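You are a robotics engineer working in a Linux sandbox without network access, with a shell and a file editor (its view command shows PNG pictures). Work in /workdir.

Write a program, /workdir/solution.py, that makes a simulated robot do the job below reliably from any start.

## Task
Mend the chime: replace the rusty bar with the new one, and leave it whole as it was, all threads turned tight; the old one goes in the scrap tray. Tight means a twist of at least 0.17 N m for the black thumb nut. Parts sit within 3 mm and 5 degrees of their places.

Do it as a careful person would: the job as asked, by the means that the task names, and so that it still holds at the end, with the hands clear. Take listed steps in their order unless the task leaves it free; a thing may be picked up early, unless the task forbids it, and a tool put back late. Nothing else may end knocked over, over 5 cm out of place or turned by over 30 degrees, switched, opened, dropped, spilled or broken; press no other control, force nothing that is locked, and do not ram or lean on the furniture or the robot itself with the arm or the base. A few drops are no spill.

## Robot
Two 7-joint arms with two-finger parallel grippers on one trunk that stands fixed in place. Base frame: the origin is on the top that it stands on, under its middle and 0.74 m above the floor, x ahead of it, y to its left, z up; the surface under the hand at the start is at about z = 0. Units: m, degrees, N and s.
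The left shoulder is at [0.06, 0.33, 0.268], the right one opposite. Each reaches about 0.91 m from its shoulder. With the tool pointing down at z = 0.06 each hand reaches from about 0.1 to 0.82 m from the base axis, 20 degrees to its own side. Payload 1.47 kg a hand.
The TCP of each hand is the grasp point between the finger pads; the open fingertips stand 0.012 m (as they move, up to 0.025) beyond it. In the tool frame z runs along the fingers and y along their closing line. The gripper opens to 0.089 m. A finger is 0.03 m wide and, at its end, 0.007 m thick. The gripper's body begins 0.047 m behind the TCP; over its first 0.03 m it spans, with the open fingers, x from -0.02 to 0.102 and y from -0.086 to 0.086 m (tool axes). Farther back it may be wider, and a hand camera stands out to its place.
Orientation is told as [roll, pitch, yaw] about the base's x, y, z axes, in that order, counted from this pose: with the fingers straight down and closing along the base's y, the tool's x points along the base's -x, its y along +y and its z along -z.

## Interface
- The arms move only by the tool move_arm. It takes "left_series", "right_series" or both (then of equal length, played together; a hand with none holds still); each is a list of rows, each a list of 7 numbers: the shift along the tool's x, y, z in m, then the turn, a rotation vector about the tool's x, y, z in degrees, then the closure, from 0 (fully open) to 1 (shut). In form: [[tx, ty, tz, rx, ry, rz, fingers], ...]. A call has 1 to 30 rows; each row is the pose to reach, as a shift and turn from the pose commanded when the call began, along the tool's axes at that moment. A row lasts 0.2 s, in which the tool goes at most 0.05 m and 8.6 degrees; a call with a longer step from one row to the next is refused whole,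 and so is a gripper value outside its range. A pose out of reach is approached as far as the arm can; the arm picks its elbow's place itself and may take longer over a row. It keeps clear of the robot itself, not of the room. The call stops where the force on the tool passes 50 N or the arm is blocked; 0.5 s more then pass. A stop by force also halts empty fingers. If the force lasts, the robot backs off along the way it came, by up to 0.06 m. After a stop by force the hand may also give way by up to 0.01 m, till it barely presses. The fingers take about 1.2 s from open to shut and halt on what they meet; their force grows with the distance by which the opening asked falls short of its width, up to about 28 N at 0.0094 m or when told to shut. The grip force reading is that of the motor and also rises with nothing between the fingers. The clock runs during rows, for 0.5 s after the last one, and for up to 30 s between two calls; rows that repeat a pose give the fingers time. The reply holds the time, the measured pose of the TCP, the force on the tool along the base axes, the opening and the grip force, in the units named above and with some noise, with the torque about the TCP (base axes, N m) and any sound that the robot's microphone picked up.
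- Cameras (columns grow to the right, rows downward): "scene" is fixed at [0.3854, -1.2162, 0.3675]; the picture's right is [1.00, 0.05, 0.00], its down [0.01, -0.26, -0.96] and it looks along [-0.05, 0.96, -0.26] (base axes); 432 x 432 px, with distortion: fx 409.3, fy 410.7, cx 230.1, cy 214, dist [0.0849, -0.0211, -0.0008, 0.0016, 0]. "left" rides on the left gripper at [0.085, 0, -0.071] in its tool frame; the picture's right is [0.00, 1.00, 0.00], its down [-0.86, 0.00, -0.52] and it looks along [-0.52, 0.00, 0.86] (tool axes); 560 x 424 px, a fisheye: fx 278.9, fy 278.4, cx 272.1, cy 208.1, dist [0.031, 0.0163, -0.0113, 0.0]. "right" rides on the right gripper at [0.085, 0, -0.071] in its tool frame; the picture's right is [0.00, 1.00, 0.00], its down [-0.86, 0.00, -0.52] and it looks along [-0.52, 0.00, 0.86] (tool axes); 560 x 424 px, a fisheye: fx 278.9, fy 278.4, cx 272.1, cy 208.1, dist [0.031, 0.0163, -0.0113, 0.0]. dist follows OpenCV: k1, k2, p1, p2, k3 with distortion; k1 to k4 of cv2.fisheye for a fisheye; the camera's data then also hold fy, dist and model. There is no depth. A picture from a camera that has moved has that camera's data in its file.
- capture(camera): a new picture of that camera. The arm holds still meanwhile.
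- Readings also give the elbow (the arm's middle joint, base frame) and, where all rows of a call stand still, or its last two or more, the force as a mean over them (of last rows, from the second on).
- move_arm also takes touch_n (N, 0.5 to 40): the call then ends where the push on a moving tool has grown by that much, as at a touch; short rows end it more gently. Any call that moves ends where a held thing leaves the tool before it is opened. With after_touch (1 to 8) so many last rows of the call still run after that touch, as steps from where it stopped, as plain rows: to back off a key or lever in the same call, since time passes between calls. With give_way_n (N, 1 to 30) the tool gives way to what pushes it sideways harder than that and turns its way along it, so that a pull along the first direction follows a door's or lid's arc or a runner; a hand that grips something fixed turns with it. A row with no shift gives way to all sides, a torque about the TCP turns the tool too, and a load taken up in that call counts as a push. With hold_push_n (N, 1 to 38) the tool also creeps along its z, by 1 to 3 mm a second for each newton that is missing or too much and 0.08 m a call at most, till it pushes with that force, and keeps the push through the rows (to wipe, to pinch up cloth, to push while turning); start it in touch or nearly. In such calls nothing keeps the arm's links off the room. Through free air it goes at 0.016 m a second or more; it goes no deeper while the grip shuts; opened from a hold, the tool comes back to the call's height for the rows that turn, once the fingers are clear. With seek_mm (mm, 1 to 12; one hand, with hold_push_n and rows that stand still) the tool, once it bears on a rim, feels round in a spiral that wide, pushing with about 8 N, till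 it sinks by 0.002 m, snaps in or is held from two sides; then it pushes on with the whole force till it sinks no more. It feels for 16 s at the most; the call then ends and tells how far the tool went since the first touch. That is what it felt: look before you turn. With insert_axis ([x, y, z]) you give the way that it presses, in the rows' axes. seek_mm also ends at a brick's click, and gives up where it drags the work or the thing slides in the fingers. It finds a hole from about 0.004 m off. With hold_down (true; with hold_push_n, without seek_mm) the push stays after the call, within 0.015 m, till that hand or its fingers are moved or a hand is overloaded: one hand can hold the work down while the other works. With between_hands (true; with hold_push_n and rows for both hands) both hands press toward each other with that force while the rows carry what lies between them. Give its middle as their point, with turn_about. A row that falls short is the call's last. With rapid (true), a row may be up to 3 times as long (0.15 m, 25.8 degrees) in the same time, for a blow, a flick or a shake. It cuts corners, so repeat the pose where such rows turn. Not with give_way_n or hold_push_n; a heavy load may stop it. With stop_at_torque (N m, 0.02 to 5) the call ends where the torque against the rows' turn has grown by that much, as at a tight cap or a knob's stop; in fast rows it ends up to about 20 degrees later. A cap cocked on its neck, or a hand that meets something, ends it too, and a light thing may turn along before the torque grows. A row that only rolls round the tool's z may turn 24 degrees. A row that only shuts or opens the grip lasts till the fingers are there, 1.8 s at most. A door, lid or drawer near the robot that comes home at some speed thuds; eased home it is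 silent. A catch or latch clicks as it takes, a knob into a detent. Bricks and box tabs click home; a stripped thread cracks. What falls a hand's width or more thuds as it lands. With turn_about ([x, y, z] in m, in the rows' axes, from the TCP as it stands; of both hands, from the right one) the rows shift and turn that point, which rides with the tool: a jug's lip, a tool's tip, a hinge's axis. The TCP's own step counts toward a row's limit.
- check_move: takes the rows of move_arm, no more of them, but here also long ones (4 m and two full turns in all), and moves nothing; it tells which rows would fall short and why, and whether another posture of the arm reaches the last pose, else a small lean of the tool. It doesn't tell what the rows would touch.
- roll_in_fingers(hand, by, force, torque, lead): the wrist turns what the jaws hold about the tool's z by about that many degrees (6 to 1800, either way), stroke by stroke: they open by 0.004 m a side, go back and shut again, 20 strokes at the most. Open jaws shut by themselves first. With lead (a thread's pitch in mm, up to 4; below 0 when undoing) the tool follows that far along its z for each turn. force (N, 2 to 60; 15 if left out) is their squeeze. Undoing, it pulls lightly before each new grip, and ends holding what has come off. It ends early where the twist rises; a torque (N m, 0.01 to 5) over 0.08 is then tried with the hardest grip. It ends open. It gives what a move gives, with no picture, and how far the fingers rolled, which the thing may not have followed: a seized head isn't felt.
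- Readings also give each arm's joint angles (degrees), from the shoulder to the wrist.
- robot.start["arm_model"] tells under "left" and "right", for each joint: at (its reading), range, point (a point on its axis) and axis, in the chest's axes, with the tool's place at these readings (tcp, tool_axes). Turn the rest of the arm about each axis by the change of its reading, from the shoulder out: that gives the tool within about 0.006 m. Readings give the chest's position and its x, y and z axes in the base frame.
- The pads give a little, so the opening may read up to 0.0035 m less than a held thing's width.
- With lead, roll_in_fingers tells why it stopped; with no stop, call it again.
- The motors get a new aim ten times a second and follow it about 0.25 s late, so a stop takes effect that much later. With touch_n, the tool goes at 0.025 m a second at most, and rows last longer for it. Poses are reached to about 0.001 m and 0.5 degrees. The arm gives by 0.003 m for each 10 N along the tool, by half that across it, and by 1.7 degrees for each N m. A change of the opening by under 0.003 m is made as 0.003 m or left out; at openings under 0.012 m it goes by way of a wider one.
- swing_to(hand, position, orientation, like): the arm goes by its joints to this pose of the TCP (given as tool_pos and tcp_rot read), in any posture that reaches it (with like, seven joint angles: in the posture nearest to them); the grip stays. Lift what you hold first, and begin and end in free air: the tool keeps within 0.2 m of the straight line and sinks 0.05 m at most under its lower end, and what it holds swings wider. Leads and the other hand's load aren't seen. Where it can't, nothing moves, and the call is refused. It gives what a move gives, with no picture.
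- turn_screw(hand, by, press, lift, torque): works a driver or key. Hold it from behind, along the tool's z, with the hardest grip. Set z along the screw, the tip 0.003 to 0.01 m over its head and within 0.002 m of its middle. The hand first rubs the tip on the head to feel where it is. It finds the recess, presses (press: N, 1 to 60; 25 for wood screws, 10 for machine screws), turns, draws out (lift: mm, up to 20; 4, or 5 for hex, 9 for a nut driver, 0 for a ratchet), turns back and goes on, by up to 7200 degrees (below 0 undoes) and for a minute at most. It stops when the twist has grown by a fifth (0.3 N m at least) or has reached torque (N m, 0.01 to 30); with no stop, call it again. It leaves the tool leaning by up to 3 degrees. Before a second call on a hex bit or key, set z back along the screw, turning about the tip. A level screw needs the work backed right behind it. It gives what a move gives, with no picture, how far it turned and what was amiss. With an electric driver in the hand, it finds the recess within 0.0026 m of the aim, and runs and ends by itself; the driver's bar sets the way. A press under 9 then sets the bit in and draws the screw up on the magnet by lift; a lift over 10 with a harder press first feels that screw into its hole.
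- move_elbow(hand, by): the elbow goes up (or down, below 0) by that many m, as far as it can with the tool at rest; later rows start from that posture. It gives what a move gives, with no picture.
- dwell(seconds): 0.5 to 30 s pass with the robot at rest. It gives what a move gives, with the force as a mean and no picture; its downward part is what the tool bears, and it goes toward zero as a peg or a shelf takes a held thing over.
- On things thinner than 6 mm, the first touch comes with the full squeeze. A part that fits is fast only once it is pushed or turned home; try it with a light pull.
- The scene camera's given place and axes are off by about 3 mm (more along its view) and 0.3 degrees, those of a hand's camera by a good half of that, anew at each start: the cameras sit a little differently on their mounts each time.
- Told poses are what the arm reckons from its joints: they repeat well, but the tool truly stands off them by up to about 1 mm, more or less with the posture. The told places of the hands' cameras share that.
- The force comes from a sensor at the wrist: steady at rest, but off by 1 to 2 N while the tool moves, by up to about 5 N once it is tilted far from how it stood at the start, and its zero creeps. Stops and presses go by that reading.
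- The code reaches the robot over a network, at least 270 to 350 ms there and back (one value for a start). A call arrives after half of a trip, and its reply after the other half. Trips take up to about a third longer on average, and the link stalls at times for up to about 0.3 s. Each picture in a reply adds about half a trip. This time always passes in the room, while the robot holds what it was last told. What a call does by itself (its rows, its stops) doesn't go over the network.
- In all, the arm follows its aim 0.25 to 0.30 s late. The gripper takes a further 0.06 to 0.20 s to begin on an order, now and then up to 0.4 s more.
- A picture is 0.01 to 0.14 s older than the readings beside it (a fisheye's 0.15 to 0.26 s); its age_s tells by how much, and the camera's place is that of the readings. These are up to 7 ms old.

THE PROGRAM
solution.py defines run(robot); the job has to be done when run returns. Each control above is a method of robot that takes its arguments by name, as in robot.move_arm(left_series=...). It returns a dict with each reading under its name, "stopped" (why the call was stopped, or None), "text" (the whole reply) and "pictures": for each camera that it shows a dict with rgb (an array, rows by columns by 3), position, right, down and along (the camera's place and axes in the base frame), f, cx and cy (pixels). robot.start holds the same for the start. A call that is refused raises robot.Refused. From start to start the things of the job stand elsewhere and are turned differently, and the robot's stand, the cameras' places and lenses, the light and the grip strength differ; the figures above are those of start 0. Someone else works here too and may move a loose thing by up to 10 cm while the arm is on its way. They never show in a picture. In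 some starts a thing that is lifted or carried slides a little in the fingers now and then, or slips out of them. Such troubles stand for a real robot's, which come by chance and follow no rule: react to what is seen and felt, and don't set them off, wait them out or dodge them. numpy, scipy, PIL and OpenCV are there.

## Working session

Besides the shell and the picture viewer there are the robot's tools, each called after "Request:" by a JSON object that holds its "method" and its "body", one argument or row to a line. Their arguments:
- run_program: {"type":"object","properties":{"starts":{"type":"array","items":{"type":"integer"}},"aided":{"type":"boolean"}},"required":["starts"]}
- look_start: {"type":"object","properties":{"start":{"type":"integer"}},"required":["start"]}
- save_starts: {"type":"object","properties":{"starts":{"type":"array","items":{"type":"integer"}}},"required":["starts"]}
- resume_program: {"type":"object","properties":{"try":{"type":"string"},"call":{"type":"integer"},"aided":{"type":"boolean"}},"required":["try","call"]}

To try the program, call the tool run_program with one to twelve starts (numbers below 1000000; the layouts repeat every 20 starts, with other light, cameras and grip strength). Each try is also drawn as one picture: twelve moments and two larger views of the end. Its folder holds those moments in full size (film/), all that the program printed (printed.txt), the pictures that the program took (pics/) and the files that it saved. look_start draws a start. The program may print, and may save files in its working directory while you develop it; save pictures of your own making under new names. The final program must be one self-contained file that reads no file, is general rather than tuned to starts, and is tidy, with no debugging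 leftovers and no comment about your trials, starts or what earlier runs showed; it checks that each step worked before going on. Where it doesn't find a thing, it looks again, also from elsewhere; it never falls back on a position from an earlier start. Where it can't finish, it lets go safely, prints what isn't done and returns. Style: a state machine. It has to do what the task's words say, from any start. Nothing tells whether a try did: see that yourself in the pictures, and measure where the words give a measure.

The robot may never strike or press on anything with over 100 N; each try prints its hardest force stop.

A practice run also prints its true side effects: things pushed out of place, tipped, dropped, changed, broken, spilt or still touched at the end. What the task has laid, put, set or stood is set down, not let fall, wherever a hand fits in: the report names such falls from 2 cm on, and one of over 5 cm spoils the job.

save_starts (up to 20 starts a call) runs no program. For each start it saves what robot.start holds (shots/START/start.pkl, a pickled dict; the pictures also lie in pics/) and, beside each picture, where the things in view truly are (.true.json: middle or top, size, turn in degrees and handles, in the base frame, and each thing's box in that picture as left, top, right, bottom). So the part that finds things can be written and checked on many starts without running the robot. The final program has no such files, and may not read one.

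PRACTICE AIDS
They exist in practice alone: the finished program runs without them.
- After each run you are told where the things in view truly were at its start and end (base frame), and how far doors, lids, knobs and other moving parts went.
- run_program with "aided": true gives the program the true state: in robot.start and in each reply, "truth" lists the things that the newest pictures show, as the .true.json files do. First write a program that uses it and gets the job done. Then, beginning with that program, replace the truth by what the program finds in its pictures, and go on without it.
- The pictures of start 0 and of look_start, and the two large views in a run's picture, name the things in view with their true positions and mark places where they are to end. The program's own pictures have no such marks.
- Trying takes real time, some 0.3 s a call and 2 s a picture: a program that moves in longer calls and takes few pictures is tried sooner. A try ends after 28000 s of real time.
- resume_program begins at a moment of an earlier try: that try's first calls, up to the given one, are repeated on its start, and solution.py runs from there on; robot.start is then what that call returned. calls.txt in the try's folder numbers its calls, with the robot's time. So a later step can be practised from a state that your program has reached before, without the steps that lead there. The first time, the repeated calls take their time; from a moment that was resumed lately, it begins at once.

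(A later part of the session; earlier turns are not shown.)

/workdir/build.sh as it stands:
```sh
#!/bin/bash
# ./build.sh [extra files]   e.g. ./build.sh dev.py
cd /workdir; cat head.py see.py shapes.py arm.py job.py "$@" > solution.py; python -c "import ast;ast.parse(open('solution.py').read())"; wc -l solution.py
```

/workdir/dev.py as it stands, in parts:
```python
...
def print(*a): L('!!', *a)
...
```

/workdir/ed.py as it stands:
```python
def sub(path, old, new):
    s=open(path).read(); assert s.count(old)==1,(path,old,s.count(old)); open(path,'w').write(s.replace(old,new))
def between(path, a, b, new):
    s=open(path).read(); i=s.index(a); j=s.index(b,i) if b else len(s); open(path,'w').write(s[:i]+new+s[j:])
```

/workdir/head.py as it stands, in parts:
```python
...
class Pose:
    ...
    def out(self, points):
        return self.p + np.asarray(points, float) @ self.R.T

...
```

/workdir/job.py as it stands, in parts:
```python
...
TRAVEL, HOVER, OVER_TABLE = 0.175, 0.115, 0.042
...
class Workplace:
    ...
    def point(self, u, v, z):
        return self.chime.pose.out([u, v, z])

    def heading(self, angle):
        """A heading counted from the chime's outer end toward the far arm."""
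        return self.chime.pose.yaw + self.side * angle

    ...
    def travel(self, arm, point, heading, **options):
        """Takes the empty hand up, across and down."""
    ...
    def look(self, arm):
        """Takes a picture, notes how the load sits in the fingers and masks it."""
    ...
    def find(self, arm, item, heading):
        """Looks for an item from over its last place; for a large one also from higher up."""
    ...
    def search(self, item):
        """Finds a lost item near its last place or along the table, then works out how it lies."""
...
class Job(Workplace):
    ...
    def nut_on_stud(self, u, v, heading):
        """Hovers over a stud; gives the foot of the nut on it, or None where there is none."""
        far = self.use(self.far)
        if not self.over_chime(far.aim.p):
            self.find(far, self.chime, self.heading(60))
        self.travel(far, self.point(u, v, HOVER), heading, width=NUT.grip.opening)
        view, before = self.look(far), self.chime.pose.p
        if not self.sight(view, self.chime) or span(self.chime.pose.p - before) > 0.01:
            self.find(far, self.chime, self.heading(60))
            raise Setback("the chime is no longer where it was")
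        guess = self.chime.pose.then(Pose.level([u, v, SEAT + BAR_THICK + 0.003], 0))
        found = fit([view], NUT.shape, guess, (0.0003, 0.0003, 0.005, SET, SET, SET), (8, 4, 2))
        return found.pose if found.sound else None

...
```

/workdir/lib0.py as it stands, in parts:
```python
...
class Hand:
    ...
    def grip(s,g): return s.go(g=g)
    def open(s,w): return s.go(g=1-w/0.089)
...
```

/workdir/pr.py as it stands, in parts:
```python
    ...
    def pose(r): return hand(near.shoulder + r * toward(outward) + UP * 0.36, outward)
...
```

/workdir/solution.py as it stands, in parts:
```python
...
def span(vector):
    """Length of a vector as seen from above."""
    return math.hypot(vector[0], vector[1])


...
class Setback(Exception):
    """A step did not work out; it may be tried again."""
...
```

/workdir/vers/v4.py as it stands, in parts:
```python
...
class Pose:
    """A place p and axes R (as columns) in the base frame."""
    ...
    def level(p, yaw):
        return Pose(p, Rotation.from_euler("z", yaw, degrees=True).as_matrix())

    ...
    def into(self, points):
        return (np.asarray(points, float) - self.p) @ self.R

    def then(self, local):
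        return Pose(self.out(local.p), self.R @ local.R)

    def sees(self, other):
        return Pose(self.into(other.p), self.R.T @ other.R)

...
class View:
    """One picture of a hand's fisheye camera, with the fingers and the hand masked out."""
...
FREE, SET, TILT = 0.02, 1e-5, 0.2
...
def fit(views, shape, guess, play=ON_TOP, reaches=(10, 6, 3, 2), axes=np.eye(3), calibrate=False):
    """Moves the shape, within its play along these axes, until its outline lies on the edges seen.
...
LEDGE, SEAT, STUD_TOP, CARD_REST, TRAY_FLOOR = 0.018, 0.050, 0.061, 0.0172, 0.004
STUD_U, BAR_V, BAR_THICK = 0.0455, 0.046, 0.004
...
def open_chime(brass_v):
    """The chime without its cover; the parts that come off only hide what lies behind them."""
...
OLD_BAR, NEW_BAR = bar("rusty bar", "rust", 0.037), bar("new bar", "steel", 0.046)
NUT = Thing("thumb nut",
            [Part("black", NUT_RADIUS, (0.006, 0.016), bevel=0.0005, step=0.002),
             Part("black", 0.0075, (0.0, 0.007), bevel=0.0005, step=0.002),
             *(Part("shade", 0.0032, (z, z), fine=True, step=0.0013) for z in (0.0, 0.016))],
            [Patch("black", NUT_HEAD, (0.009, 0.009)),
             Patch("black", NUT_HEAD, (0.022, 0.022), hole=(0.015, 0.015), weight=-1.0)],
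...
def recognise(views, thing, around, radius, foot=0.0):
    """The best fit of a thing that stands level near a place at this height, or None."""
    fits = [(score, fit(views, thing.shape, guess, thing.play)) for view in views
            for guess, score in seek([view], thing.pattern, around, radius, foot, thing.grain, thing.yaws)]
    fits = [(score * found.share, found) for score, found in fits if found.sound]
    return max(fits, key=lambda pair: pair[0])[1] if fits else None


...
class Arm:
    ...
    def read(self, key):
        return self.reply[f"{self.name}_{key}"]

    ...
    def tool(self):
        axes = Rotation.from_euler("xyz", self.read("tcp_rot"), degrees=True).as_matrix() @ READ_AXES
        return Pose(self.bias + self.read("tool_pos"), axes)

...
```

```bash
cd /workdir && cmp solution.py vers/v4.py && echo "solution.py is the tested build"; ls runs/039_start119 runs/039_start119/film; ls runs/039_start119/pics | wc -l; ls runs/039_start119/pics | tail -12; head -3 runs/039_start119/calls.txt | cut -c1-300; tail -5 runs/039_start119/calls.txt | cut -c1-300
```

```text
solution.py is the tested build
runs/039_start119:
calls.txt
film
film.png
pics
printed.txt
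solution.py

runs/039_start119/film:
00_0s.png
01_25s.png
02_50s.png
03_76s.png
04_100s.png
05_129s.png
06_175s.png
07_377s.png
08_602s.png
09_744s.png
10_1057s.png
11_1299s.png
206
441_left.json
441_left.png
444_left.json
444_left.png
446_left.json
446_left.png
448_left.json
448_left.png
451_left.json
451_left.png
458_left.json
458_left.png
1 0.9 s move_arm
2 6.4 s move_arm
3 6.7 s capture
414 1291.5 s capture
415 1292.8 s move_arm
416 1296.2 s move_arm
417 1297.7 s move_arm
418 1299.0 s move_arm
```

View /workdir/runs/039_start119/film.png

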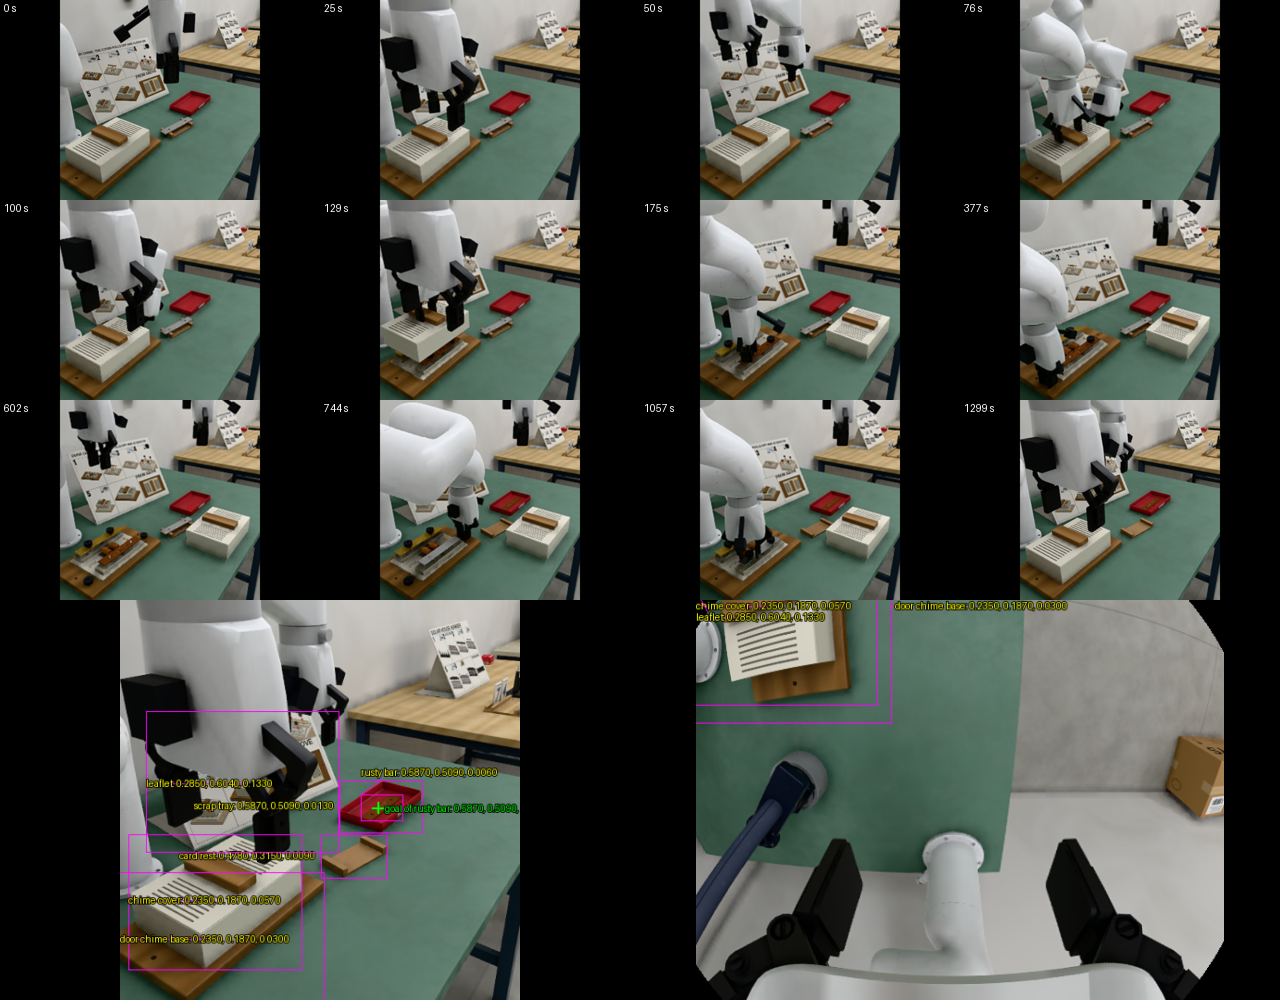

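```bash
cd /workdir && python - <<'EOF'
import glob,json,re,numpy as np,cv2
# true end places, copied from the run report: base, cover, new bar, rusty bar, tray  (x, y, turn)
T={110:((.229,-.195,-45),(.229,-.195,-45),(.197,-.227,-45),(.544,-.55),(.544,-.552)),
111:((.228,-.192,-46),(.228,-.192,-46),(.196,-.224,-47),(.545,-.553),(.544,-.552)),
112:((.227,-.196,-45),(.227,-.196,-45),(.195,-.228,-45),(.545,-.552),(.545,-.551)),
113:((.23,-.193,-46),(.23,-.193,-46),(.196,-.225,-46),(.545,-.551),(.544,-.552)),
114:((.194,-.155,-46),(.194,-.155,-46),(.161,-.186,-46),(.508,-.515),(.509,-.516)),
115:((.23,-.194,-45),(.23,-.194,-45),(.197,-.226,-45),(.545,-.551),(.544,-.552)),
116:((.262,-.16,-45),(.262,-.16,-45),(.229,-.192,-45),(.58,-.516),(.58,-.516)),
117:((.226,-.194,-46),(.226,-.194,-46),(.193,-.226,-46),(.544,-.551),(.545,-.552)),
118:((.229,-.194,-45),(.229,-.194,-45),(.196,-.226,-45),(.547,-.552),(.544,-.552))}
for s,(b,c,n,o,t) in T.items():
    a=np.radians(b[2]); seat=np.array(b[:2])-.046*np.array([-np.sin(a),np.cos(a)])
    print(s,'new bar off seat %.1f mm %d deg'%(1e3*np.linalg.norm(seat-n[:2]),n[2]-b[2]),'| cover %.1f mm'%(1e3*np.hypot(b[0]-c[0],b[1]-c[1])),'| old bar off tray middle %.1f mm'%(1e3*np.hypot(o[0]-t[0],o[1]-t[1])))
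tiles=[]
for s in range(110,120):
    near,far=('left','right') if s%20==19 else ('right','left')
    fs=sorted(glob.glob(f'runs/039_start{s}/pics/*.png'),key=lambda f:int(f.split('/')[-1].split('_')[0]))
    k=max(i for i,f in enumerate(fs) if f.endswith(far+'.png'))
    im=cv2.imread(fs[k+1])[120:400,100:460].copy()
    cv2.putText(im,str(s),(4,20),0,.7,(0,255,255),2); tiles.append(im)
tiles+= [np.zeros_like(tiles[0])]*2
cv2.imwrite('tmp/a.png',np.vstack([np.hstack(tiles[i:i+4]) for i in (0,4,8)]))
EOF
```

```text
110 new bar off seat 0.7 mm 0 deg | cover 0.0 mm | old bar off tray middle 2.0 mm
111 new bar off seat 1.1 mm -1 deg | cover 0.0 mm | old bar off tray middle 1.4 mm
112 new bar off seat 0.7 mm 0 deg | cover 0.0 mm | old bar off tray middle 1.0 mm
113 new bar off seat 0.9 mm 0 deg | cover 0.0 mm | old bar off tray middle 1.4 mm
114 new bar off seat 1.0 mm 0 deg | cover 0.0 mm | old bar off tray middle 1.4 mm
115 new bar off seat 0.7 mm 0 deg | cover 0.0 mm | old bar off tray middle 1.4 mm
116 new bar off seat 0.7 mm 0 deg | cover 0.0 mm | old bar off tray middle 0.0 mm
117 new bar off seat 0.1 mm 0 deg | cover 0.0 mm | old bar off tray middle 1.4 mm
118 new bar off seat 0.7 mm 0 deg | cover 0.0 mm | old bar off tray middle 3.0 mm
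```

View /workdir/tmp/a.png

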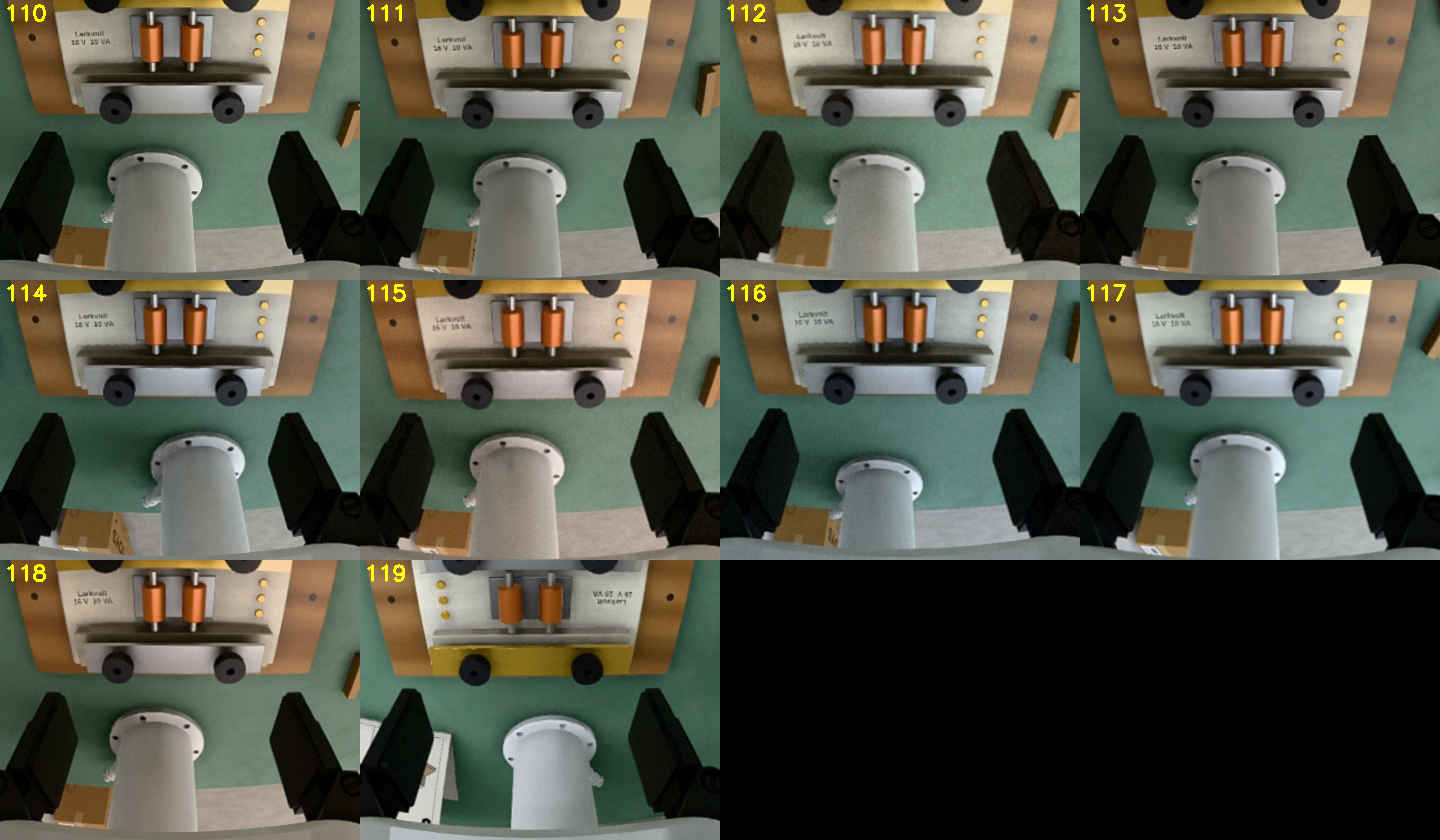

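```bash
cd /workdir && python - <<'EOF'
import glob,re,numpy as np
# twist felt on each nut at the end of snug_nut, in the logged runs (same snug code)
for f in sorted(glob.glob('runs/038_*/log.txt')):
    st='';tw=[];out=[]
    for l in open(f):
        if l.startswith('=='):
            if st=='snug_nut' and tw: out.append('%.2f'%np.mean(tw[-5:-1]))
            st=l.split()[1];tw=[]
        m=re.search(r' Mz (\S+) w',l)
        if m and st=='snug_nut': tw.append(float(m.group(1)))
    print(f.split('/')[1],out)
EOF
```

```text
038_start10 ['0.28', '0.28', '0.25', '0.24']
038_start12 ['0.29', '0.28', '0.25', '0.24']
038_start14 ['0.29', '0.24', '0.28', '0.26']
038_start16 ['0.33', '0.30', '0.29', '0.27']
038_start18 ['0.30', '0.27', '0.28', '0.25']
038_start19 ['0.26', '0.30', '0.26', '0.25']
038_start7 ['0.28', '0.33', '0.28', '0.25']
038_start9 ['0.28', '0.24', '0.24', '0.25']
```

```bash
cd /workdir && cat > chk.py <<'EOF'
# measures the new bar's seat in the last open-chime picture of unaided runs:  chk.py RUNDIR...
import glob,json,sys,re,numpy as np,cv2
exec(open('vers/v4.py').read())
def pics(r): return sorted(glob.glob(f'runs/{r}/pics/*.png'),key=lambda f:int(f.split('/')[-1].split('_')[0]))
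def load(f,opening=.089):
    j=json.load(open(f[:-3]+'json')); j['rgb']=cv2.imread(f)[...,::-1]; return View(j,np.zeros(6),opening)
def last_open(r):
    far='right' if int(r.split('start')[1])%20==19 else 'left'; fs=pics(r)
    return fs[max(i for i,f in enumerate(fs) if f.endswith(far+'.png'))+1]
if __name__=='__main__':
  for r in sys.argv[1:]:
    v=load(last_open(r)); c=recognise([v],open_chime(BAR_V),v.tool.p,.13)
    b=fit([v],NEW_BAR.shape,c.pose.then(Pose.level([0,-BAR_V,SEAT],0))); q=c.pose.sees(b.pose)
    nuts=[fit([v],NUT.shape,c.pose.then(Pose.level([u,-BAR_V,SEAT+BAR_THICK],0)),(.003,.003,.0005,SET,SET,SET),(8,4,2)) for u in(-STUD_U,STUD_U)]
    print(r,'bar off seat mm',np.round((q.p-[0,-BAR_V,SEAT])*1e3,1),'deg %.1f share %.2f'%(q.yaw,b.share),'nuts',[(np.round(c.pose.into(n.pose.p)*1e3).tolist(),round(float(n.share),2)) for n in nuts])
EOF
python chk.py 039_start119 039_start110
python - <<'EOF'
import sys; sys.path.insert(0,'/workdir')
from chk import *
for r in ('039_start111','039_start112','039_start116'):
    print(r,' '.join(f.split('/')[-1][:-4].replace('_left','L').replace('_right','R') for f in pics(r)))
cv2.imwrite('tmp/a.png',cv2.imread(last_open('039_start119')))
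EOF
```

```text
039_start119 bar off seat mm [0.1 0.1 0.2] deg -0.2 share 0.79 nuts [([-45.0, -46.0, 54.0], 0.98), ([45.0, -46.0, 54.0], 0.9)]
039_start110 bar off seat mm [-0.3  0.4 -0.1] deg 0.1 share 0.73 nuts [([-45.0, -46.0, 54.0], 1.0), ([45.0, -46.0, 54.0], 0.98)]
039_start111 000_scene 000L 000R 004L 007R 013R 016R 018R 023R 026R 028R 037L 040L 042L 052L 056L 059L 069L 082R 085R 090R 092R 096R 100R 102R 106R 109R 113R 122L 126L 139L 141L 147L 150L 152L 155L 159L 163L 168L 172L 174L 186L 188L 190L 193L 198L 202L 206L 210L 213L 224L 226L 229L 232L 236L 240L 250R 253R 255R 266R 268R 270R 273R 277R 282R 286R 289R 291R 302R 304R 306R 309R 313R 317R 327L 330L 332L 334L 336L 340L 343L 347L 350L 353L 362L 365L 367L 369L 372L 375L 384R 389R 391R 393R 396R 399R 403R 405R 408R 411R 413R 416R 419R 423R 426R 429R 433R 435R 438R 441R 443R 447R 450R 453R 463L 466L 469L 471L 474L 477L 479L 483L 486L 495L 508L 511L 514L 517L 519L 522L 524L 530L 535L 540L 545L 551L 554L 562L 573L 577L 598L 615L 627L 647R 651R 655R 659R 661R 664R 667R 669R 675R 678R 685R
039_start112 000_scene 000L 000R 004L 007R 013R 016R 018R 023R 026R 028R 037L 040L 042L 052L 056L 059L 069L 082R 085R 090R 092R 096R 100R 102R 105R 108R 112R 121L 125L 137L 139L 142L 145L 149L 152L 155L 165L 168L 170L 173L 176L 179L 189R 193R 195R 197R 200R 203R 207R 209R 220R 222R 224R 228R 232R 236R 239R 242R 249R 251R 254R 258R 260R 264R 267R 270R 273R 276R 280R 282R 286R 289R 291R 297R 302R 304R 307R 310R 320L 323L 327L 329L 332L 335L 338L 342L 345L 353L 367L 370L 373L 377L 379L 382L 384L 390L 393L 401L 411L 415L 430L 444L 456L 477R 481R 484R 487R 489R 492R 495R 497R 503R 506R 512R
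039_start116 000_scene 000L 000R 004L 007R 013R 016R 018R 023R 026R 028R 037L 040L 042L 052L 057L 059L 069L 082R 086R 090R 093R 096R 100R 102R 105R 109R 112R 122L 126L 137L 139L 141L 144L 147L 151L 154L 164L 167L 169L 171L 174L 177L 187R 191R 193R 195R 198R 201R 205R 207R 210R 213R 215R 217R 220R 223R 226R 230R 234R 236R 239R 242R 244R 250R 256R 260R 266R 271R 274R 277R 287L 290L 294L 296L 299L 302L 304L 309L 312L 321L 334L 337L 340L 344L 346L 349L 351L 356L 358L 362L 370L 384L 388L 400L 411L 414L 418L 439L 459R 463R 466R 470R 472R 475R 478R 480R 483R 486R 492R
```

View /workdir/tmp/a.png

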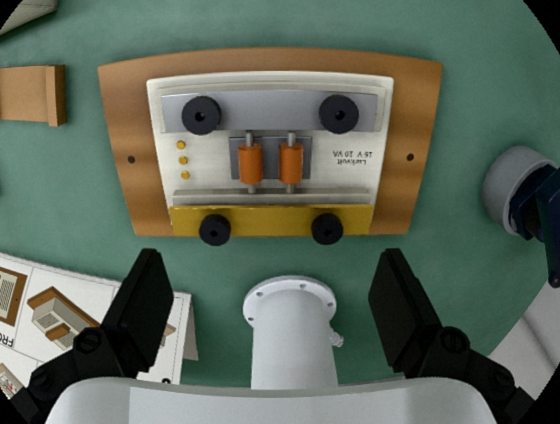

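```bash
cd /workdir && python - <<'EOF'
import cv2,numpy as np
L=[(111,'139_left'),(111,'141_left'),(111,'147_left'),(112,'207_right'),(112,'209_right'),(112,'220_right'),(116,'400_left'),(116,'411_left'),(116,'414_left')]
t=[]
for s,n in L:
    im=cv2.resize(cv2.imread(f'runs/039_start{s}/pics/{n}.png'),None,fx=.75,fy=.75); cv2.putText(im,f'{s} {n}',(60,20),0,.6,(0,255,255),2); t.append(im)
cv2.imwrite('tmp/a.png',np.vstack([np.hstack(t[i:i+3]) for i in (0,3,6)]))
from chk import *
for n in ('400_left','411_left','414_left','418_left'):
    v=load(f'runs/039_start116/pics/{n}.png',.038)
    f=fit([v],open_chime(BAR_V).shape,Pose.level([.262,-.160,0],-45)); print(n,np.round(v.tool.p,3),np.round(f.pose.p*1e3,1),'share %.2f doubt %.4f'%(f.share,f.doubt))
EOF
```

```text
400_left [ 0.196 -0.16   0.116] [ 262.3 -161.7    1.5] share 0.76 doubt 0.0002
411_left [ 0.262 -0.096  0.115] [ 262.  -161.6    0.9] share 0.53 doubt 0.0002
414_left [ 0.262 -0.16   0.175] [ 263.6 -160.5    1.3] share 0.87 doubt 0.0001
418_left [ 0.262 -0.095  0.115] [ 261.7 -161.4    0.8] share 0.58 doubt 0.0002
```

View /workdir/tmp/a.png

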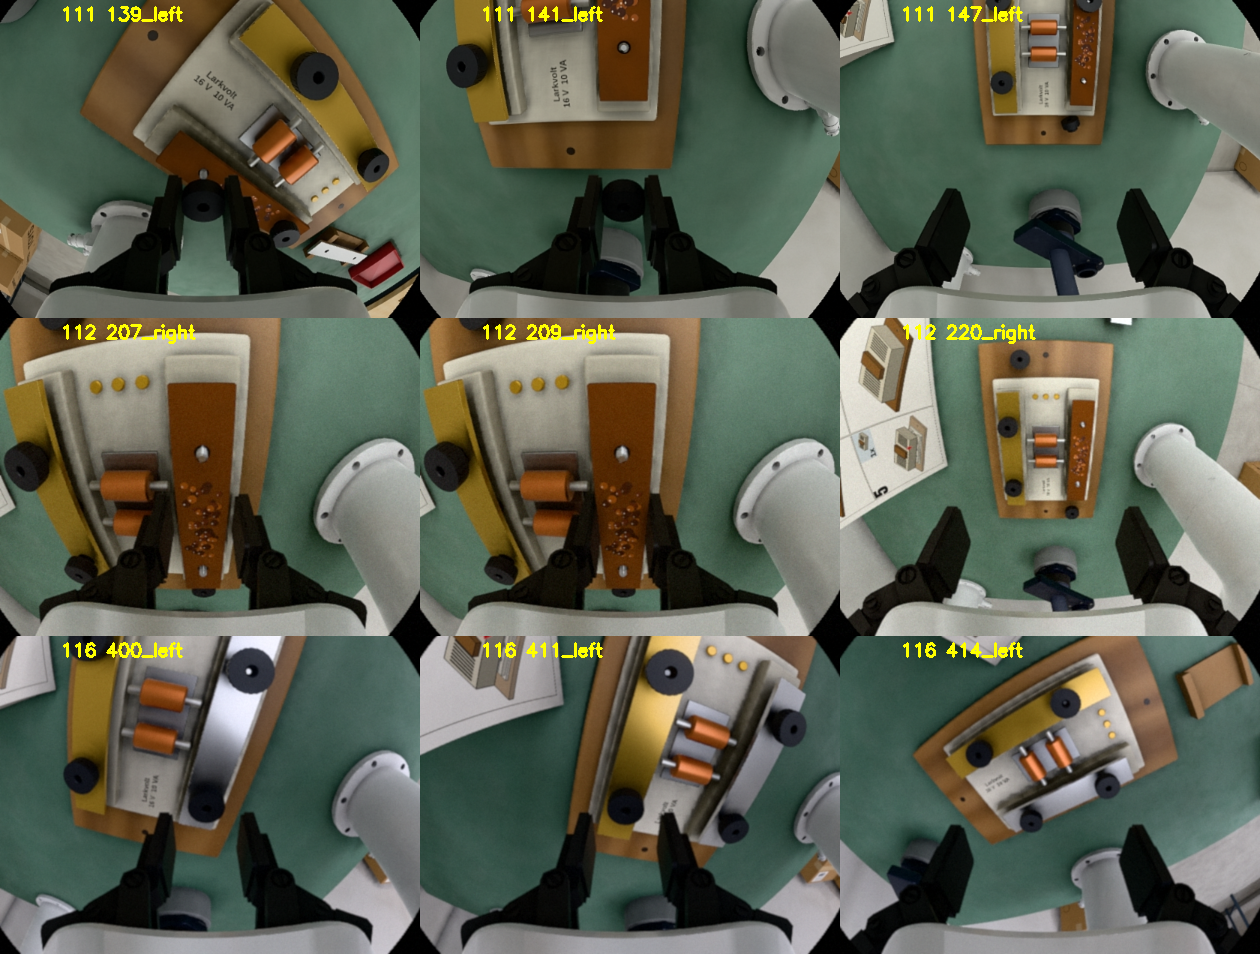

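```bash
cd /workdir && python - <<'EOF'
import glob,re,collections,numpy as np
D=collections.defaultdict(list)
for f in sorted(glob.glob('runs/03[1-8]_*/log.txt')):
    st='';k=0
    for l in open(f):
        if l.startswith('=='): st=l.split()[1]; k+= st=='snug_nut'
        m=re.search(r'sight (True|False) \[(.*?)\] (chime|cover|thumb nut|new bar|rusty bar|scrap tray)',l)
        if m: D[(st+(str(min(k,4)) if st=='snug_nut' else ''),m.group(3))].append((max(map(float,m.group(2).split(','))),m.group(1)))
        m=re.search(r'on stud \[(.*?)\] (None)?',l)
        if m: D[(st+(str(min(k,4)) if st=='snug_nut' else ''),'ON STUD')].append((float(m.group(1)),'False' if m.group(2) else 'True'))
        m=re.search(r'calibrated (\w+) (\S+)',l)
        if m: D[(st,'CALIB')].append((float(m.group(2)),'True'))
for k,v in sorted(D.items()):
    a=np.array([x[0] for x in v]); print(k,len(a),'false',sum(x[1]=='False' for x in v),np.round(np.percentile(a,[0,5,25,50]),2))
EOF
```

```text
('close_cover', 'chime') 109 false 4 [0.51 0.57 0.61 0.67]
('close_cover', 'cover') 104 false 0 [0.74 0.89 0.92 0.95]
('inspect_chime', 'rusty bar') 40 false 0 [0.72 0.77 0.79 0.85]
('lay_cover_aside', 'cover') 174 false 0 [0.86 0.88 0.93 0.95]
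('lay_nut_aside', 'chime') 251 false 0 [0.66 0.72 0.75 0.81]
('lay_nut_aside', 'thumb nut') 117 false 0 [0.81 0.85 0.9  0.93]
('loosen_cover', 'CALIB') 40 false 0 [0.97 0.97 0.99 0.99]
('loosen_cover', 'chime') 40 false 0 [0.95 0.96 0.97 0.98]
('loosen_cover', 'cover') 120 false 0 [0.86 0.87 0.91 0.93]
('recover_nut', 'thumb nut') 182 false 17 [0.23 0.37 0.83 0.9 ]
('run_nut_down', 'ON STUD') 90 false 0 [0.78 0.82 0.85 0.87]
('run_nut_down', 'chime') 90 false 0 [0.87 0.88 0.91 0.95]
('scrap_old_bar', 'CALIB') 196 false 0 [0.79 0.89 0.9  0.91]
('scrap_old_bar', 'chime') 196 false 0 [0.85 0.91 0.94 0.95]
('scrap_old_bar', 'rusty bar') 517 false 6 [0.47 0.76 0.85 0.9 ]
('scrap_old_bar', 'scrap tray') 274 false 0 [0.63 0.85 0.92 0.97]
('seat_new_bar', 'chime') 105 false 0 [0.69 0.72 0.77 0.79]
('seat_new_bar', 'new bar') 195 false 11 [0.17 0.54 0.94 1.  ]
('snug_nut1', 'ON STUD') 22 false 0 [0.72 0.72 0.77 0.8 ]
('snug_nut1', 'chime') 22 false 0 [0.82 0.83 0.88 0.9 ]
('snug_nut2', 'ON STUD') 22 false 0 [0.7  0.72 0.76 0.78]
('snug_nut2', 'chime') 22 false 0 [0.82 0.83 0.88 0.92]
('snug_nut3', 'ON STUD') 22 false 0 [0.82 0.85 0.92 0.92]
('snug_nut3', 'chime') 22 false 0 [0.75 0.76 0.77 0.79]
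('snug_nut4', 'ON STUD') 22 false 0 [0.88 0.88 0.9  0.92]
('snug_nut4', 'chime') 22 false 0 [0.77 0.78 0.84 0.86]
('start_nut', 'chime') 187 false 0 [0.73 0.75 0.83 0.86]
('start_nut', 'thumb nut') 195 false 2 [0.1  0.74 0.88 0.95]
('survey_table', 'CALIB') 40 false 0 [0.98 0.98 0.99 0.99]
('survey_table', 'chime') 40 false 0 [0.98 0.98 0.99 1.  ]
('undo_nut', 'ON STUD') 78 false 0 [0.9  0.92 0.95 0.98]
('undo_nut', 'chime') 116 false 0 [0.81 0.83 0.87 0.92]
```

```bash
cd /workdir && cat > e9.py <<'EOF'
from ed import *
sub('job.py', '''            self.find(far, self.chime, self.heading(60))
            raise Setback("the chime is no longer where it was")
        guess''', '''            self.find(far, self.chime, self.heading(60))
            if span(self.chime.pose.p - before) > 0.01:
                raise Setback("the chime is no longer where it was")
            self.travel(far, self.point(u, v, HOVER), heading, width=NUT.grip.opening)
            view = self.look(far)
        guess''')
EOF
python e9.py && ./build.sh && cp solution.py vers/v5.py && diff vers/v4.py vers/v5.py
```

```text
1357 solution.py
1130c1130,1133
<             raise Setback("the chime is no longer where it was")
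---
>             if span(self.chime.pose.p - before) > 0.01:
>                 raise Setback("the chime is no longer where it was")
>             self.travel(far, self.point(u, v, HOVER), heading, width=NUT.grip.opening)
>             view = self.look(far)
```

Request:
{"method": "run_program", "body": {
  "starts": [116,100,101,102,103,104,105,106,107,108,109]
}}

```text
start 116: the program ran to its end; ended at 1350 s after 477 calls; force stops 0; side effects: none; picture: runs/040_start116/film.png
truly, at the start (base frame, m): new bar middle [0.428, -0.346, 0.019], turned -38.0 degrees; chime cover middle [0.262, -0.163, 0.057], turned -45.0 degrees; scrap tray top [0.58, -0.516, 0.004], turned -45.0 degrees; leaflet middle [0.573, -0.095, 0.133], turned -28.0 degrees; door chime base middle [0.262, -0.163, 0.03], turned -45.0 degrees; card rest middle [0.428, -0.346, 0.009], turned -38.0 degrees; scrap tray middle [0.58, -0.516, 0.013], turned -45.0 degrees
truly, at the end (base frame, m): brass tone bar middle [0.296, -0.127, 0.052], turned -45.0 degrees; new bar middle [0.231, -0.19, 0.052], turned -45.0 degrees; black thumb nut middle [0.262, -0.224, 0.062], turned -7.0 degrees; black thumb nut middle [0.265, -0.095, 0.062], turned -59.0 degrees; black thumb nut middle [0.328, -0.159, 0.062], turned -59.0 degrees; chime cover middle [0.263, -0.159, 0.057], turned -45.0 degrees; rusty bar middle [0.58, -0.517, 0.006], turned -45.0 degrees; scrap tray top [0.58, -0.516, 0.004], turned -45.0 degrees; card rest middle [0.428, -0.345, 0.009], turned -39.0 degrees; leaflet middle [0.573, -0.095, 0.133], turned -28.0 degrees; door chime base middle [0.263, -0.159, 0.03], turned -45.0 degrees; scrap tray middle [0.58, -0.516, 0.013], turned -45.0 degrees
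The chime is mended.

start 100: the program ran to its end; ended at 1517 s after 452 calls; force stops 0; side effects: none; picture: runs/040_start100/film.png
truly, at the start (base frame, m): new bar middle [0.353, -0.463, 0.019], turned -66.0 degrees; chime cover middle [0.226, -0.198, 0.057], turned -45.0 degrees; scrap tray top [0.544, -0.552, 0.004], turned -45.0 degrees; leaflet middle [0.509, -0.137, 0.133], turned -46.0 degrees; card rest middle [0.353, -0.463, 0.009], turned -66.0 degrees; scrap tray middle [0.544, -0.552, 0.013], turned -45.0 degrees; door chime base middle [0.226, -0.198, 0.03], turned -45.0 degrees
truly, at the end (base frame, m): brass tone bar middle [0.26, -0.164, 0.052], turned -45.0 degrees; new bar middle [0.195, -0.229, 0.052], turned -45.0 degrees; black thumb nut middle [0.226, -0.261, 0.062], turned -1.0 degrees; black thumb nut middle [0.228, -0.132, 0.062], turned -61.0 degrees; black thumb nut middle [0.291, -0.196, 0.062], turned -66.0 degrees; chime cover middle [0.227, -0.197, 0.057], turned -45.0 degrees; rusty bar middle [0.545, -0.55, 0.006], turned -45.0 degrees; scrap tray top [0.544, -0.552, 0.004], turned -45.0 degrees; card rest middle [0.353, -0.463, 0.009], turned -66.0 degrees; leaflet middle [0.509, -0.137, 0.133], turned -46.0 degrees; door chime base middle [0.227, -0.197, 0.03], turned -45.0 degrees; scrap tray middle [0.544, -0.552, 0.013], turned -45.0 degrees
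The chime is mended.

start 101: the program ran to its end; ended at 1370 s after 421 calls; force stops 0; side effects: none; picture: runs/040_start101/film.png
truly, at the start (base frame, m): new bar middle [0.338, -0.452, 0.019], turned -37.0 degrees; chime cover middle [0.226, -0.198, 0.057], turned -45.0 degrees; scrap tray top [0.544, -0.552, 0.004], turned -45.0 degrees; leaflet middle [0.618, -0.076, 0.133], turned -52.0 degrees; card rest middle [0.338, -0.452, 0.009], turned -37.0 degrees; scrap tray middle [0.544, -0.552, 0.013], turned -45.0 degrees; door chime base middle [0.226, -0.198, 0.03], turned -45.0 degrees
truly, at the end (base frame, m): brass tone bar middle [0.26, -0.163, 0.052], turned -46.0 degrees; new bar middle [0.195, -0.226, 0.052], turned -46.0 degrees; black thumb nut middle [0.225, -0.259, 0.062], turned -4.0 degrees; black thumb nut middle [0.228, -0.13, 0.062], turned -64.0 degrees; black thumb nut middle [0.291, -0.195, 0.062], turned -65.0 degrees; chime cover middle [0.227, -0.195, 0.057], turned -46.0 degrees; rusty bar middle [0.544, -0.551, 0.006], turned -45.0 degrees; scrap tray top [0.544, -0.552, 0.004], turned -45.0 degrees; card rest middle [0.338, -0.452, 0.009], turned -37.0 degrees; door chime base middle [0.227, -0.195, 0.03], turned -46.0 degrees; scrap tray middle [0.544, -0.552, 0.013], turned -45.0 degrees; leaflet middle [0.618, -0.076, 0.133], turned -52.0 degrees
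The chime is mended.

start 102: the program ran to its end; ended at 1522 s after 427 calls; force stops 0; side effects: none; picture: runs/040_start102/film.png
truly, at the start (base frame, m): new bar middle [0.369, -0.429, 0.019], turned -36.0 degrees; chime cover middle [0.226, -0.198, 0.057], turned -45.0 degrees; scrap tray top [0.544, -0.552, 0.004], turned -45.0 degrees; leaflet middle [0.572, -0.105, 0.133], turned -32.0 degrees; card rest middle [0.369, -0.429, 0.009], turned -36.0 degrees; scrap tray middle [0.544, -0.552, 0.013], turned -45.0 degrees; door chime base middle [0.226, -0.198, 0.03], turned -45.0 degrees
truly, at the end (base frame, m): brass tone bar middle [0.263, -0.162, 0.052], turned -45.0 degrees; new bar middle [0.198, -0.228, 0.052], turned -45.0 degrees; black thumb nut middle [0.23, -0.259, 0.062], turned -2.0 degrees; black thumb nut middle [0.231, -0.13, 0.062], turned -61.0 degrees; black thumb nut middle [0.295, -0.194, 0.062], turned -63.0 degrees; chime cover middle [0.23, -0.195, 0.057], turned -45.0 degrees; rusty bar middle [0.544, -0.552, 0.006], turned -46.0 degrees; scrap tray top [0.544, -0.552, 0.004], turned -45.0 degrees; card rest middle [0.369, -0.429, 0.009], turned -36.0 degrees; door chime base middle [0.23, -0.195, 0.03], turned -45.0 degrees; scrap tray middle [0.544, -0.552, 0.013], turned -45.0 degrees; leaflet middle [0.572, -0.105, 0.133], turned -32.0 degrees
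The chime is mended.

start 103: the program ran to its end; ended at 1537 s after 452 calls; force stops 0; side effects: none; picture: runs/040_start103/film.png
truly, at the start (base frame, m): new bar middle [0.413, -0.37, 0.019], turned -78.0 degrees; chime cover middle [0.226, -0.198, 0.057], turned -45.0 degrees; scrap tray top [0.544, -0.552, 0.004], turned -45.0 degrees; leaflet middle [0.569, -0.05, 0.133], turned -49.0 degrees; card rest middle [0.413, -0.37, 0.009], turned -78.0 degrees; door chime base middle [0.226, -0.198, 0.03], turned -45.0 degrees; scrap tray middle [0.544, -0.552, 0.013], turned -45.0 degrees
truly, at the end (base frame, m): brass tone bar middle [0.261, -0.162, 0.052], turned -45.0 degrees; new bar middle [0.196, -0.226, 0.052], turned -45.0 degrees; black thumb nut middle [0.228, -0.259, 0.062], turned -2.0 degrees; black thumb nut middle [0.23, -0.13, 0.062], turned -61.0 degrees; black thumb nut middle [0.293, -0.194, 0.062], turned -64.0 degrees; chime cover middle [0.229, -0.194, 0.057], turned -45.0 degrees; rusty bar middle [0.545, -0.551, 0.006], turned -45.0 degrees; scrap tray top [0.544, -0.552, 0.004], turned -45.0 degrees; card rest middle [0.413, -0.37, 0.009], turned -78.0 degrees; door chime base middle [0.229, -0.194, 0.03], turned -45.0 degrees; scrap tray middle [0.544, -0.552, 0.013], turned -45.0 degrees; leaflet middle [0.569, -0.05, 0.133], turned -49.0 degrees
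The chime is mended.

start 104: the program ran to its end; ended at 1685 s after 546 calls; force stops 0; side effects: none; picture: runs/040_start104/film.png
truly, at the start (base frame, m): new bar middle [0.422, -0.378, 0.019], turned -49.0 degrees; chime cover middle [0.226, -0.198, 0.057], turned -45.0 degrees; scrap tray top [0.544, -0.552, 0.004], turned -45.0 degrees; card rest middle [0.422, -0.378, 0.009], turned -49.0 degrees; scrap tray middle [0.544, -0.552, 0.013], turned -45.0 degrees; leaflet middle [0.618, -0.167, 0.133], turned -52.0 degrees; door chime base middle [0.226, -0.198, 0.03], turned -45.0 degrees
truly, at the end (base frame, m): brass tone bar middle [0.263, -0.16, 0.052], turned -46.0 degrees; new bar middle [0.197, -0.223, 0.052], turned -46.0 degrees; black thumb nut middle [0.229, -0.256, 0.062], turned 55.0 degrees; black thumb nut middle [0.232, -0.127, 0.062], turned -59.0 degrees; black thumb nut middle [0.294, -0.192, 0.062], turned -64.0 degrees; chime cover middle [0.23, -0.192, 0.057], turned -46.0 degrees; rusty bar middle [0.544, -0.551, 0.006], turned -45.0 degrees; scrap tray top [0.544, -0.552, 0.004], turned -45.0 degrees; card rest middle [0.422, -0.378, 0.009], turned -49.0 degrees; door chime base middle [0.23, -0.192, 0.03], turned -46.0 degrees; leaflet middle [0.618, -0.167, 0.133], turned -52.0 degrees; scrap tray middle [0.544, -0.552, 0.013], turned -45.0 degrees
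taking the cover off: the cover slipped from the fingers
undoing the thumb nuts: the thumb nut slipped from the fingers
The chime is mended.

start 105: the program ran to its end; ended at 1532 s after 427 calls; force stops 0; side effects: none; picture: runs/040_start105/film.png
truly, at the start (base frame, m): new bar middle [0.467, -0.325, 0.019], turned -84.0 degrees; chime cover middle [0.226, -0.198, 0.057], turned -45.0 degrees; scrap tray top [0.544, -0.552, 0.004], turned -45.0 degrees; leaflet middle [0.611, -0.051, 0.133], turned -50.0 degrees; door chime base middle [0.226, -0.198, 0.03], turned -45.0 degrees; scrap tray middle [0.544, -0.552, 0.013], turned -45.0 degrees; card rest middle [0.467, -0.325, 0.009], turned -84.0 degrees
truly, at the end (base frame, m): brass tone bar middle [0.261, -0.162, 0.052], turned -46.0 degrees; new bar middle [0.195, -0.226, 0.052], turned -46.0 degrees; black thumb nut middle [0.227, -0.259, 0.062], turned 5.0 degrees; black thumb nut middle [0.229, -0.13, 0.062], turned -59.0 degrees; black thumb nut middle [0.292, -0.194, 0.062], turned -69.0 degrees; chime cover middle [0.228, -0.194, 0.057], turned -45.0 degrees; rusty bar middle [0.545, -0.551, 0.006], turned -45.0 degrees; scrap tray top [0.544, -0.552, 0.004], turned -45.0 degrees; card rest middle [0.467, -0.325, 0.009], turned -84.0 degrees; door chime base middle [0.228, -0.194, 0.03], turned -46.0 degrees; scrap tray middle [0.544, -0.552, 0.013], turned -45.0 degrees; leaflet middle [0.611, -0.051, 0.133], turned -50.0 degrees
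The chime is mended.

start 106: the program ran to its end; ended at 1491 s after 417 calls; force stops 0; side effects: none; picture: runs/040_start106/film.png
truly, at the start (base frame, m): new bar middle [0.334, -0.477, 0.019], turned -48.0 degrees; chime cover middle [0.226, -0.198, 0.057], turned -45.0 degrees; scrap tray top [0.544, -0.552, 0.004], turned -45.0 degrees; card rest middle [0.334, -0.477, 0.009], turned -48.0 degrees; leaflet middle [0.58, -0.089, 0.133], turned -41.0 degrees; scrap tray middle [0.544, -0.552, 0.013], turned -45.0 degrees; door chime base middle [0.226, -0.198, 0.03], turned -45.0 degrees
truly, at the end (base frame, m): brass tone bar middle [0.262, -0.16, 0.052], turned -45.0 degrees; new bar middle [0.197, -0.224, 0.052], turned -46.0 degrees; black thumb nut middle [0.228, -0.257, 0.062], turned -10.0 degrees; black thumb nut middle [0.231, -0.128, 0.062], turned -59.0 degrees; black thumb nut middle [0.294, -0.192, 0.062], turned -62.0 degrees; chime cover middle [0.23, -0.192, 0.057], turned -45.0 degrees; rusty bar middle [0.544, -0.554, 0.006], turned -45.0 degrees; scrap tray top [0.545, -0.551, 0.004], turned -45.0 degrees; card rest middle [0.334, -0.477, 0.009], turned -48.0 degrees; door chime base middle [0.23, -0.192, 0.03], turned -45.0 degrees; scrap tray middle [0.545, -0.551, 0.013], turned -45.0 degrees; leaflet middle [0.58, -0.089, 0.133], turned -41.0 degrees
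The chime is mended.

start 107: the program ran to its end; ended at 2099 s after 728 calls; force stops 0; side effects: none; picture: runs/040_start107/film.png
truly, at the start (base frame, m): new bar middle [0.365, -0.427, 0.019], turned -59.0 degrees; chime cover middle [0.226, -0.198, 0.057], turned -45.0 degrees; scrap tray top [0.544, -0.552, 0.004], turned -45.0 degrees; card rest middle [0.365, -0.427, 0.009], turned -59.0 degrees; leaflet middle [0.593, -0.136, 0.133], turned -49.0 degrees; scrap tray middle [0.544, -0.552, 0.013], turned -45.0 degrees; door chime base middle [0.226, -0.198, 0.03], turned -45.0 degrees
truly, at the end (base frame, m): brass tone bar middle [0.264, -0.16, 0.052], turned -45.0 degrees; new bar middle [0.199, -0.225, 0.052], turned -45.0 degrees; black thumb nut middle [0.23, -0.257, 0.062], turned -23.0 degrees; black thumb nut middle [0.232, -0.128, 0.062], turned -61.0 degrees; black thumb nut middle [0.296, -0.192, 0.062], turned -64.0 degrees; chime cover middle [0.231, -0.193, 0.057], turned -45.0 degrees; rusty bar middle [0.544, -0.552, 0.006], turned -45.0 degrees; scrap tray top [0.545, -0.551, 0.004], turned -45.0 degrees; door chime base middle [0.231, -0.193, 0.03], turned -45.0 degrees; card rest middle [0.365, -0.427, 0.009], turned -58.0 degrees; leaflet middle [0.593, -0.136, 0.133], turned -49.0 degrees
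putting the cover on: the cover does not sit on the board
putting the cover on: the chime is not where it was left
putting the cover on: the chime is not where it was left
putting the cover on: the chime is not where it was left
putting the cover on: the chime is not where it was left
putting the cover on: the chime is not where it was left
putting the cover on: the chime is not where it was left
putting the cover on: the chime is not where it was left
putting the cover on: the chime is not where it was left
putting the cover on: the chime is not where it was left
putting the cover on: the chime is not where it was left
putting the cover on: the chime is not where it was left
putting the cover on: the chime is not where it was left
putting the cover on: the chime is not where it was left
putting the cover on: the chime is not where it was left
putting the cover on: the chime is not where it was left
putting the cover on: the chime is not where it was left
putting the cover on: the chime is not where it was left
putting the cover on: the chime is not where it was left
putting the cover on: the chime is not where it was left
Not done: putting the cover on, clearing the hands.

start 108: the program ran to its end; ended at 1501 s after 449 calls; force stops 0; side effects: none; picture: runs/040_start108/film.png
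truly, at the start (base frame, m): new bar middle [0.313, -0.452, 0.019], turned -13.0 degrees; chime cover middle [0.226, -0.198, 0.057], turned -45.0 degrees; scrap tray top [0.544, -0.552, 0.004], turned -45.0 degrees; card rest middle [0.313, -0.452, 0.009], turned -13.0 degrees; scrap tray middle [0.544, -0.552, 0.013], turned -45.0 degrees; leaflet middle [0.651, -0.118, 0.133], turned -36.0 degrees; door chime base middle [0.226, -0.198, 0.03], turned -45.0 degrees
truly, at the end (base frame, m): brass tone bar middle [0.261, -0.161, 0.052], turned -45.0 degrees; new bar middle [0.196, -0.225, 0.052], turned -46.0 degrees; black thumb nut middle [0.227, -0.257, 0.062], turned -1.0 degrees; black thumb nut middle [0.229, -0.129, 0.062], turned -64.0 degrees; black thumb nut middle [0.293, -0.193, 0.062], turned -64.0 degrees; chime cover middle [0.228, -0.193, 0.057], turned -46.0 degrees; rusty bar middle [0.545, -0.552, 0.006], turned -45.0 degrees; scrap tray top [0.545, -0.551, 0.004], turned -45.0 degrees; card rest middle [0.313, -0.452, 0.009], turned -13.0 degrees; door chime base middle [0.228, -0.193, 0.03], turned -45.0 degrees; scrap tray middle [0.545, -0.551, 0.013], turned -45.0 degrees; leaflet middle [0.651, -0.118, 0.133], turned -36.0 degrees
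The chime is mended.

start 109: the program ran to its end; ended at 1487 s after 422 calls; force stops 0; side effects: none; picture: runs/040_start109/film.png
truly, at the start (base frame, m): new bar middle [0.216, -0.437, 0.019], turned -78.0 degrees; chime cover middle [0.226, -0.198, 0.057], turned -45.0 degrees; scrap tray top [0.544, -0.552, 0.004], turned -45.0 degrees; scrap tray middle [0.544, -0.552, 0.013], turned -45.0 degrees; card rest middle [0.216, -0.437, 0.009], turned -78.0 degrees; leaflet middle [0.631, -0.172, 0.133], turned -42.0 degrees; door chime base middle [0.226, -0.198, 0.03], turned -45.0 degrees
truly, at the end (base frame, m): brass tone bar middle [0.262, -0.161, 0.052], turned -46.0 degrees; new bar middle [0.197, -0.224, 0.052], turned -46.0 degrees; black thumb nut middle [0.228, -0.257, 0.062], turned -21.0 degrees; black thumb nut middle [0.231, -0.128, 0.062], turned -62.0 degrees; black thumb nut middle [0.294, -0.193, 0.062], turned -64.0 degrees; chime cover middle [0.23, -0.193, 0.057], turned -46.0 degrees; rusty bar middle [0.545, -0.552, 0.006], turned -45.0 degrees; scrap tray top [0.545, -0.551, 0.004], turned -45.0 degrees; card rest middle [0.216, -0.437, 0.009], turned -78.0 degrees; door chime base middle [0.23, -0.193, 0.03], turned -46.0 degrees; leaflet middle [0.631, -0.172, 0.133], turned -42.0 degrees; scrap tray middle [0.545, -0.551, 0.013], turned -45.0 degrees
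The chime is mended.
```

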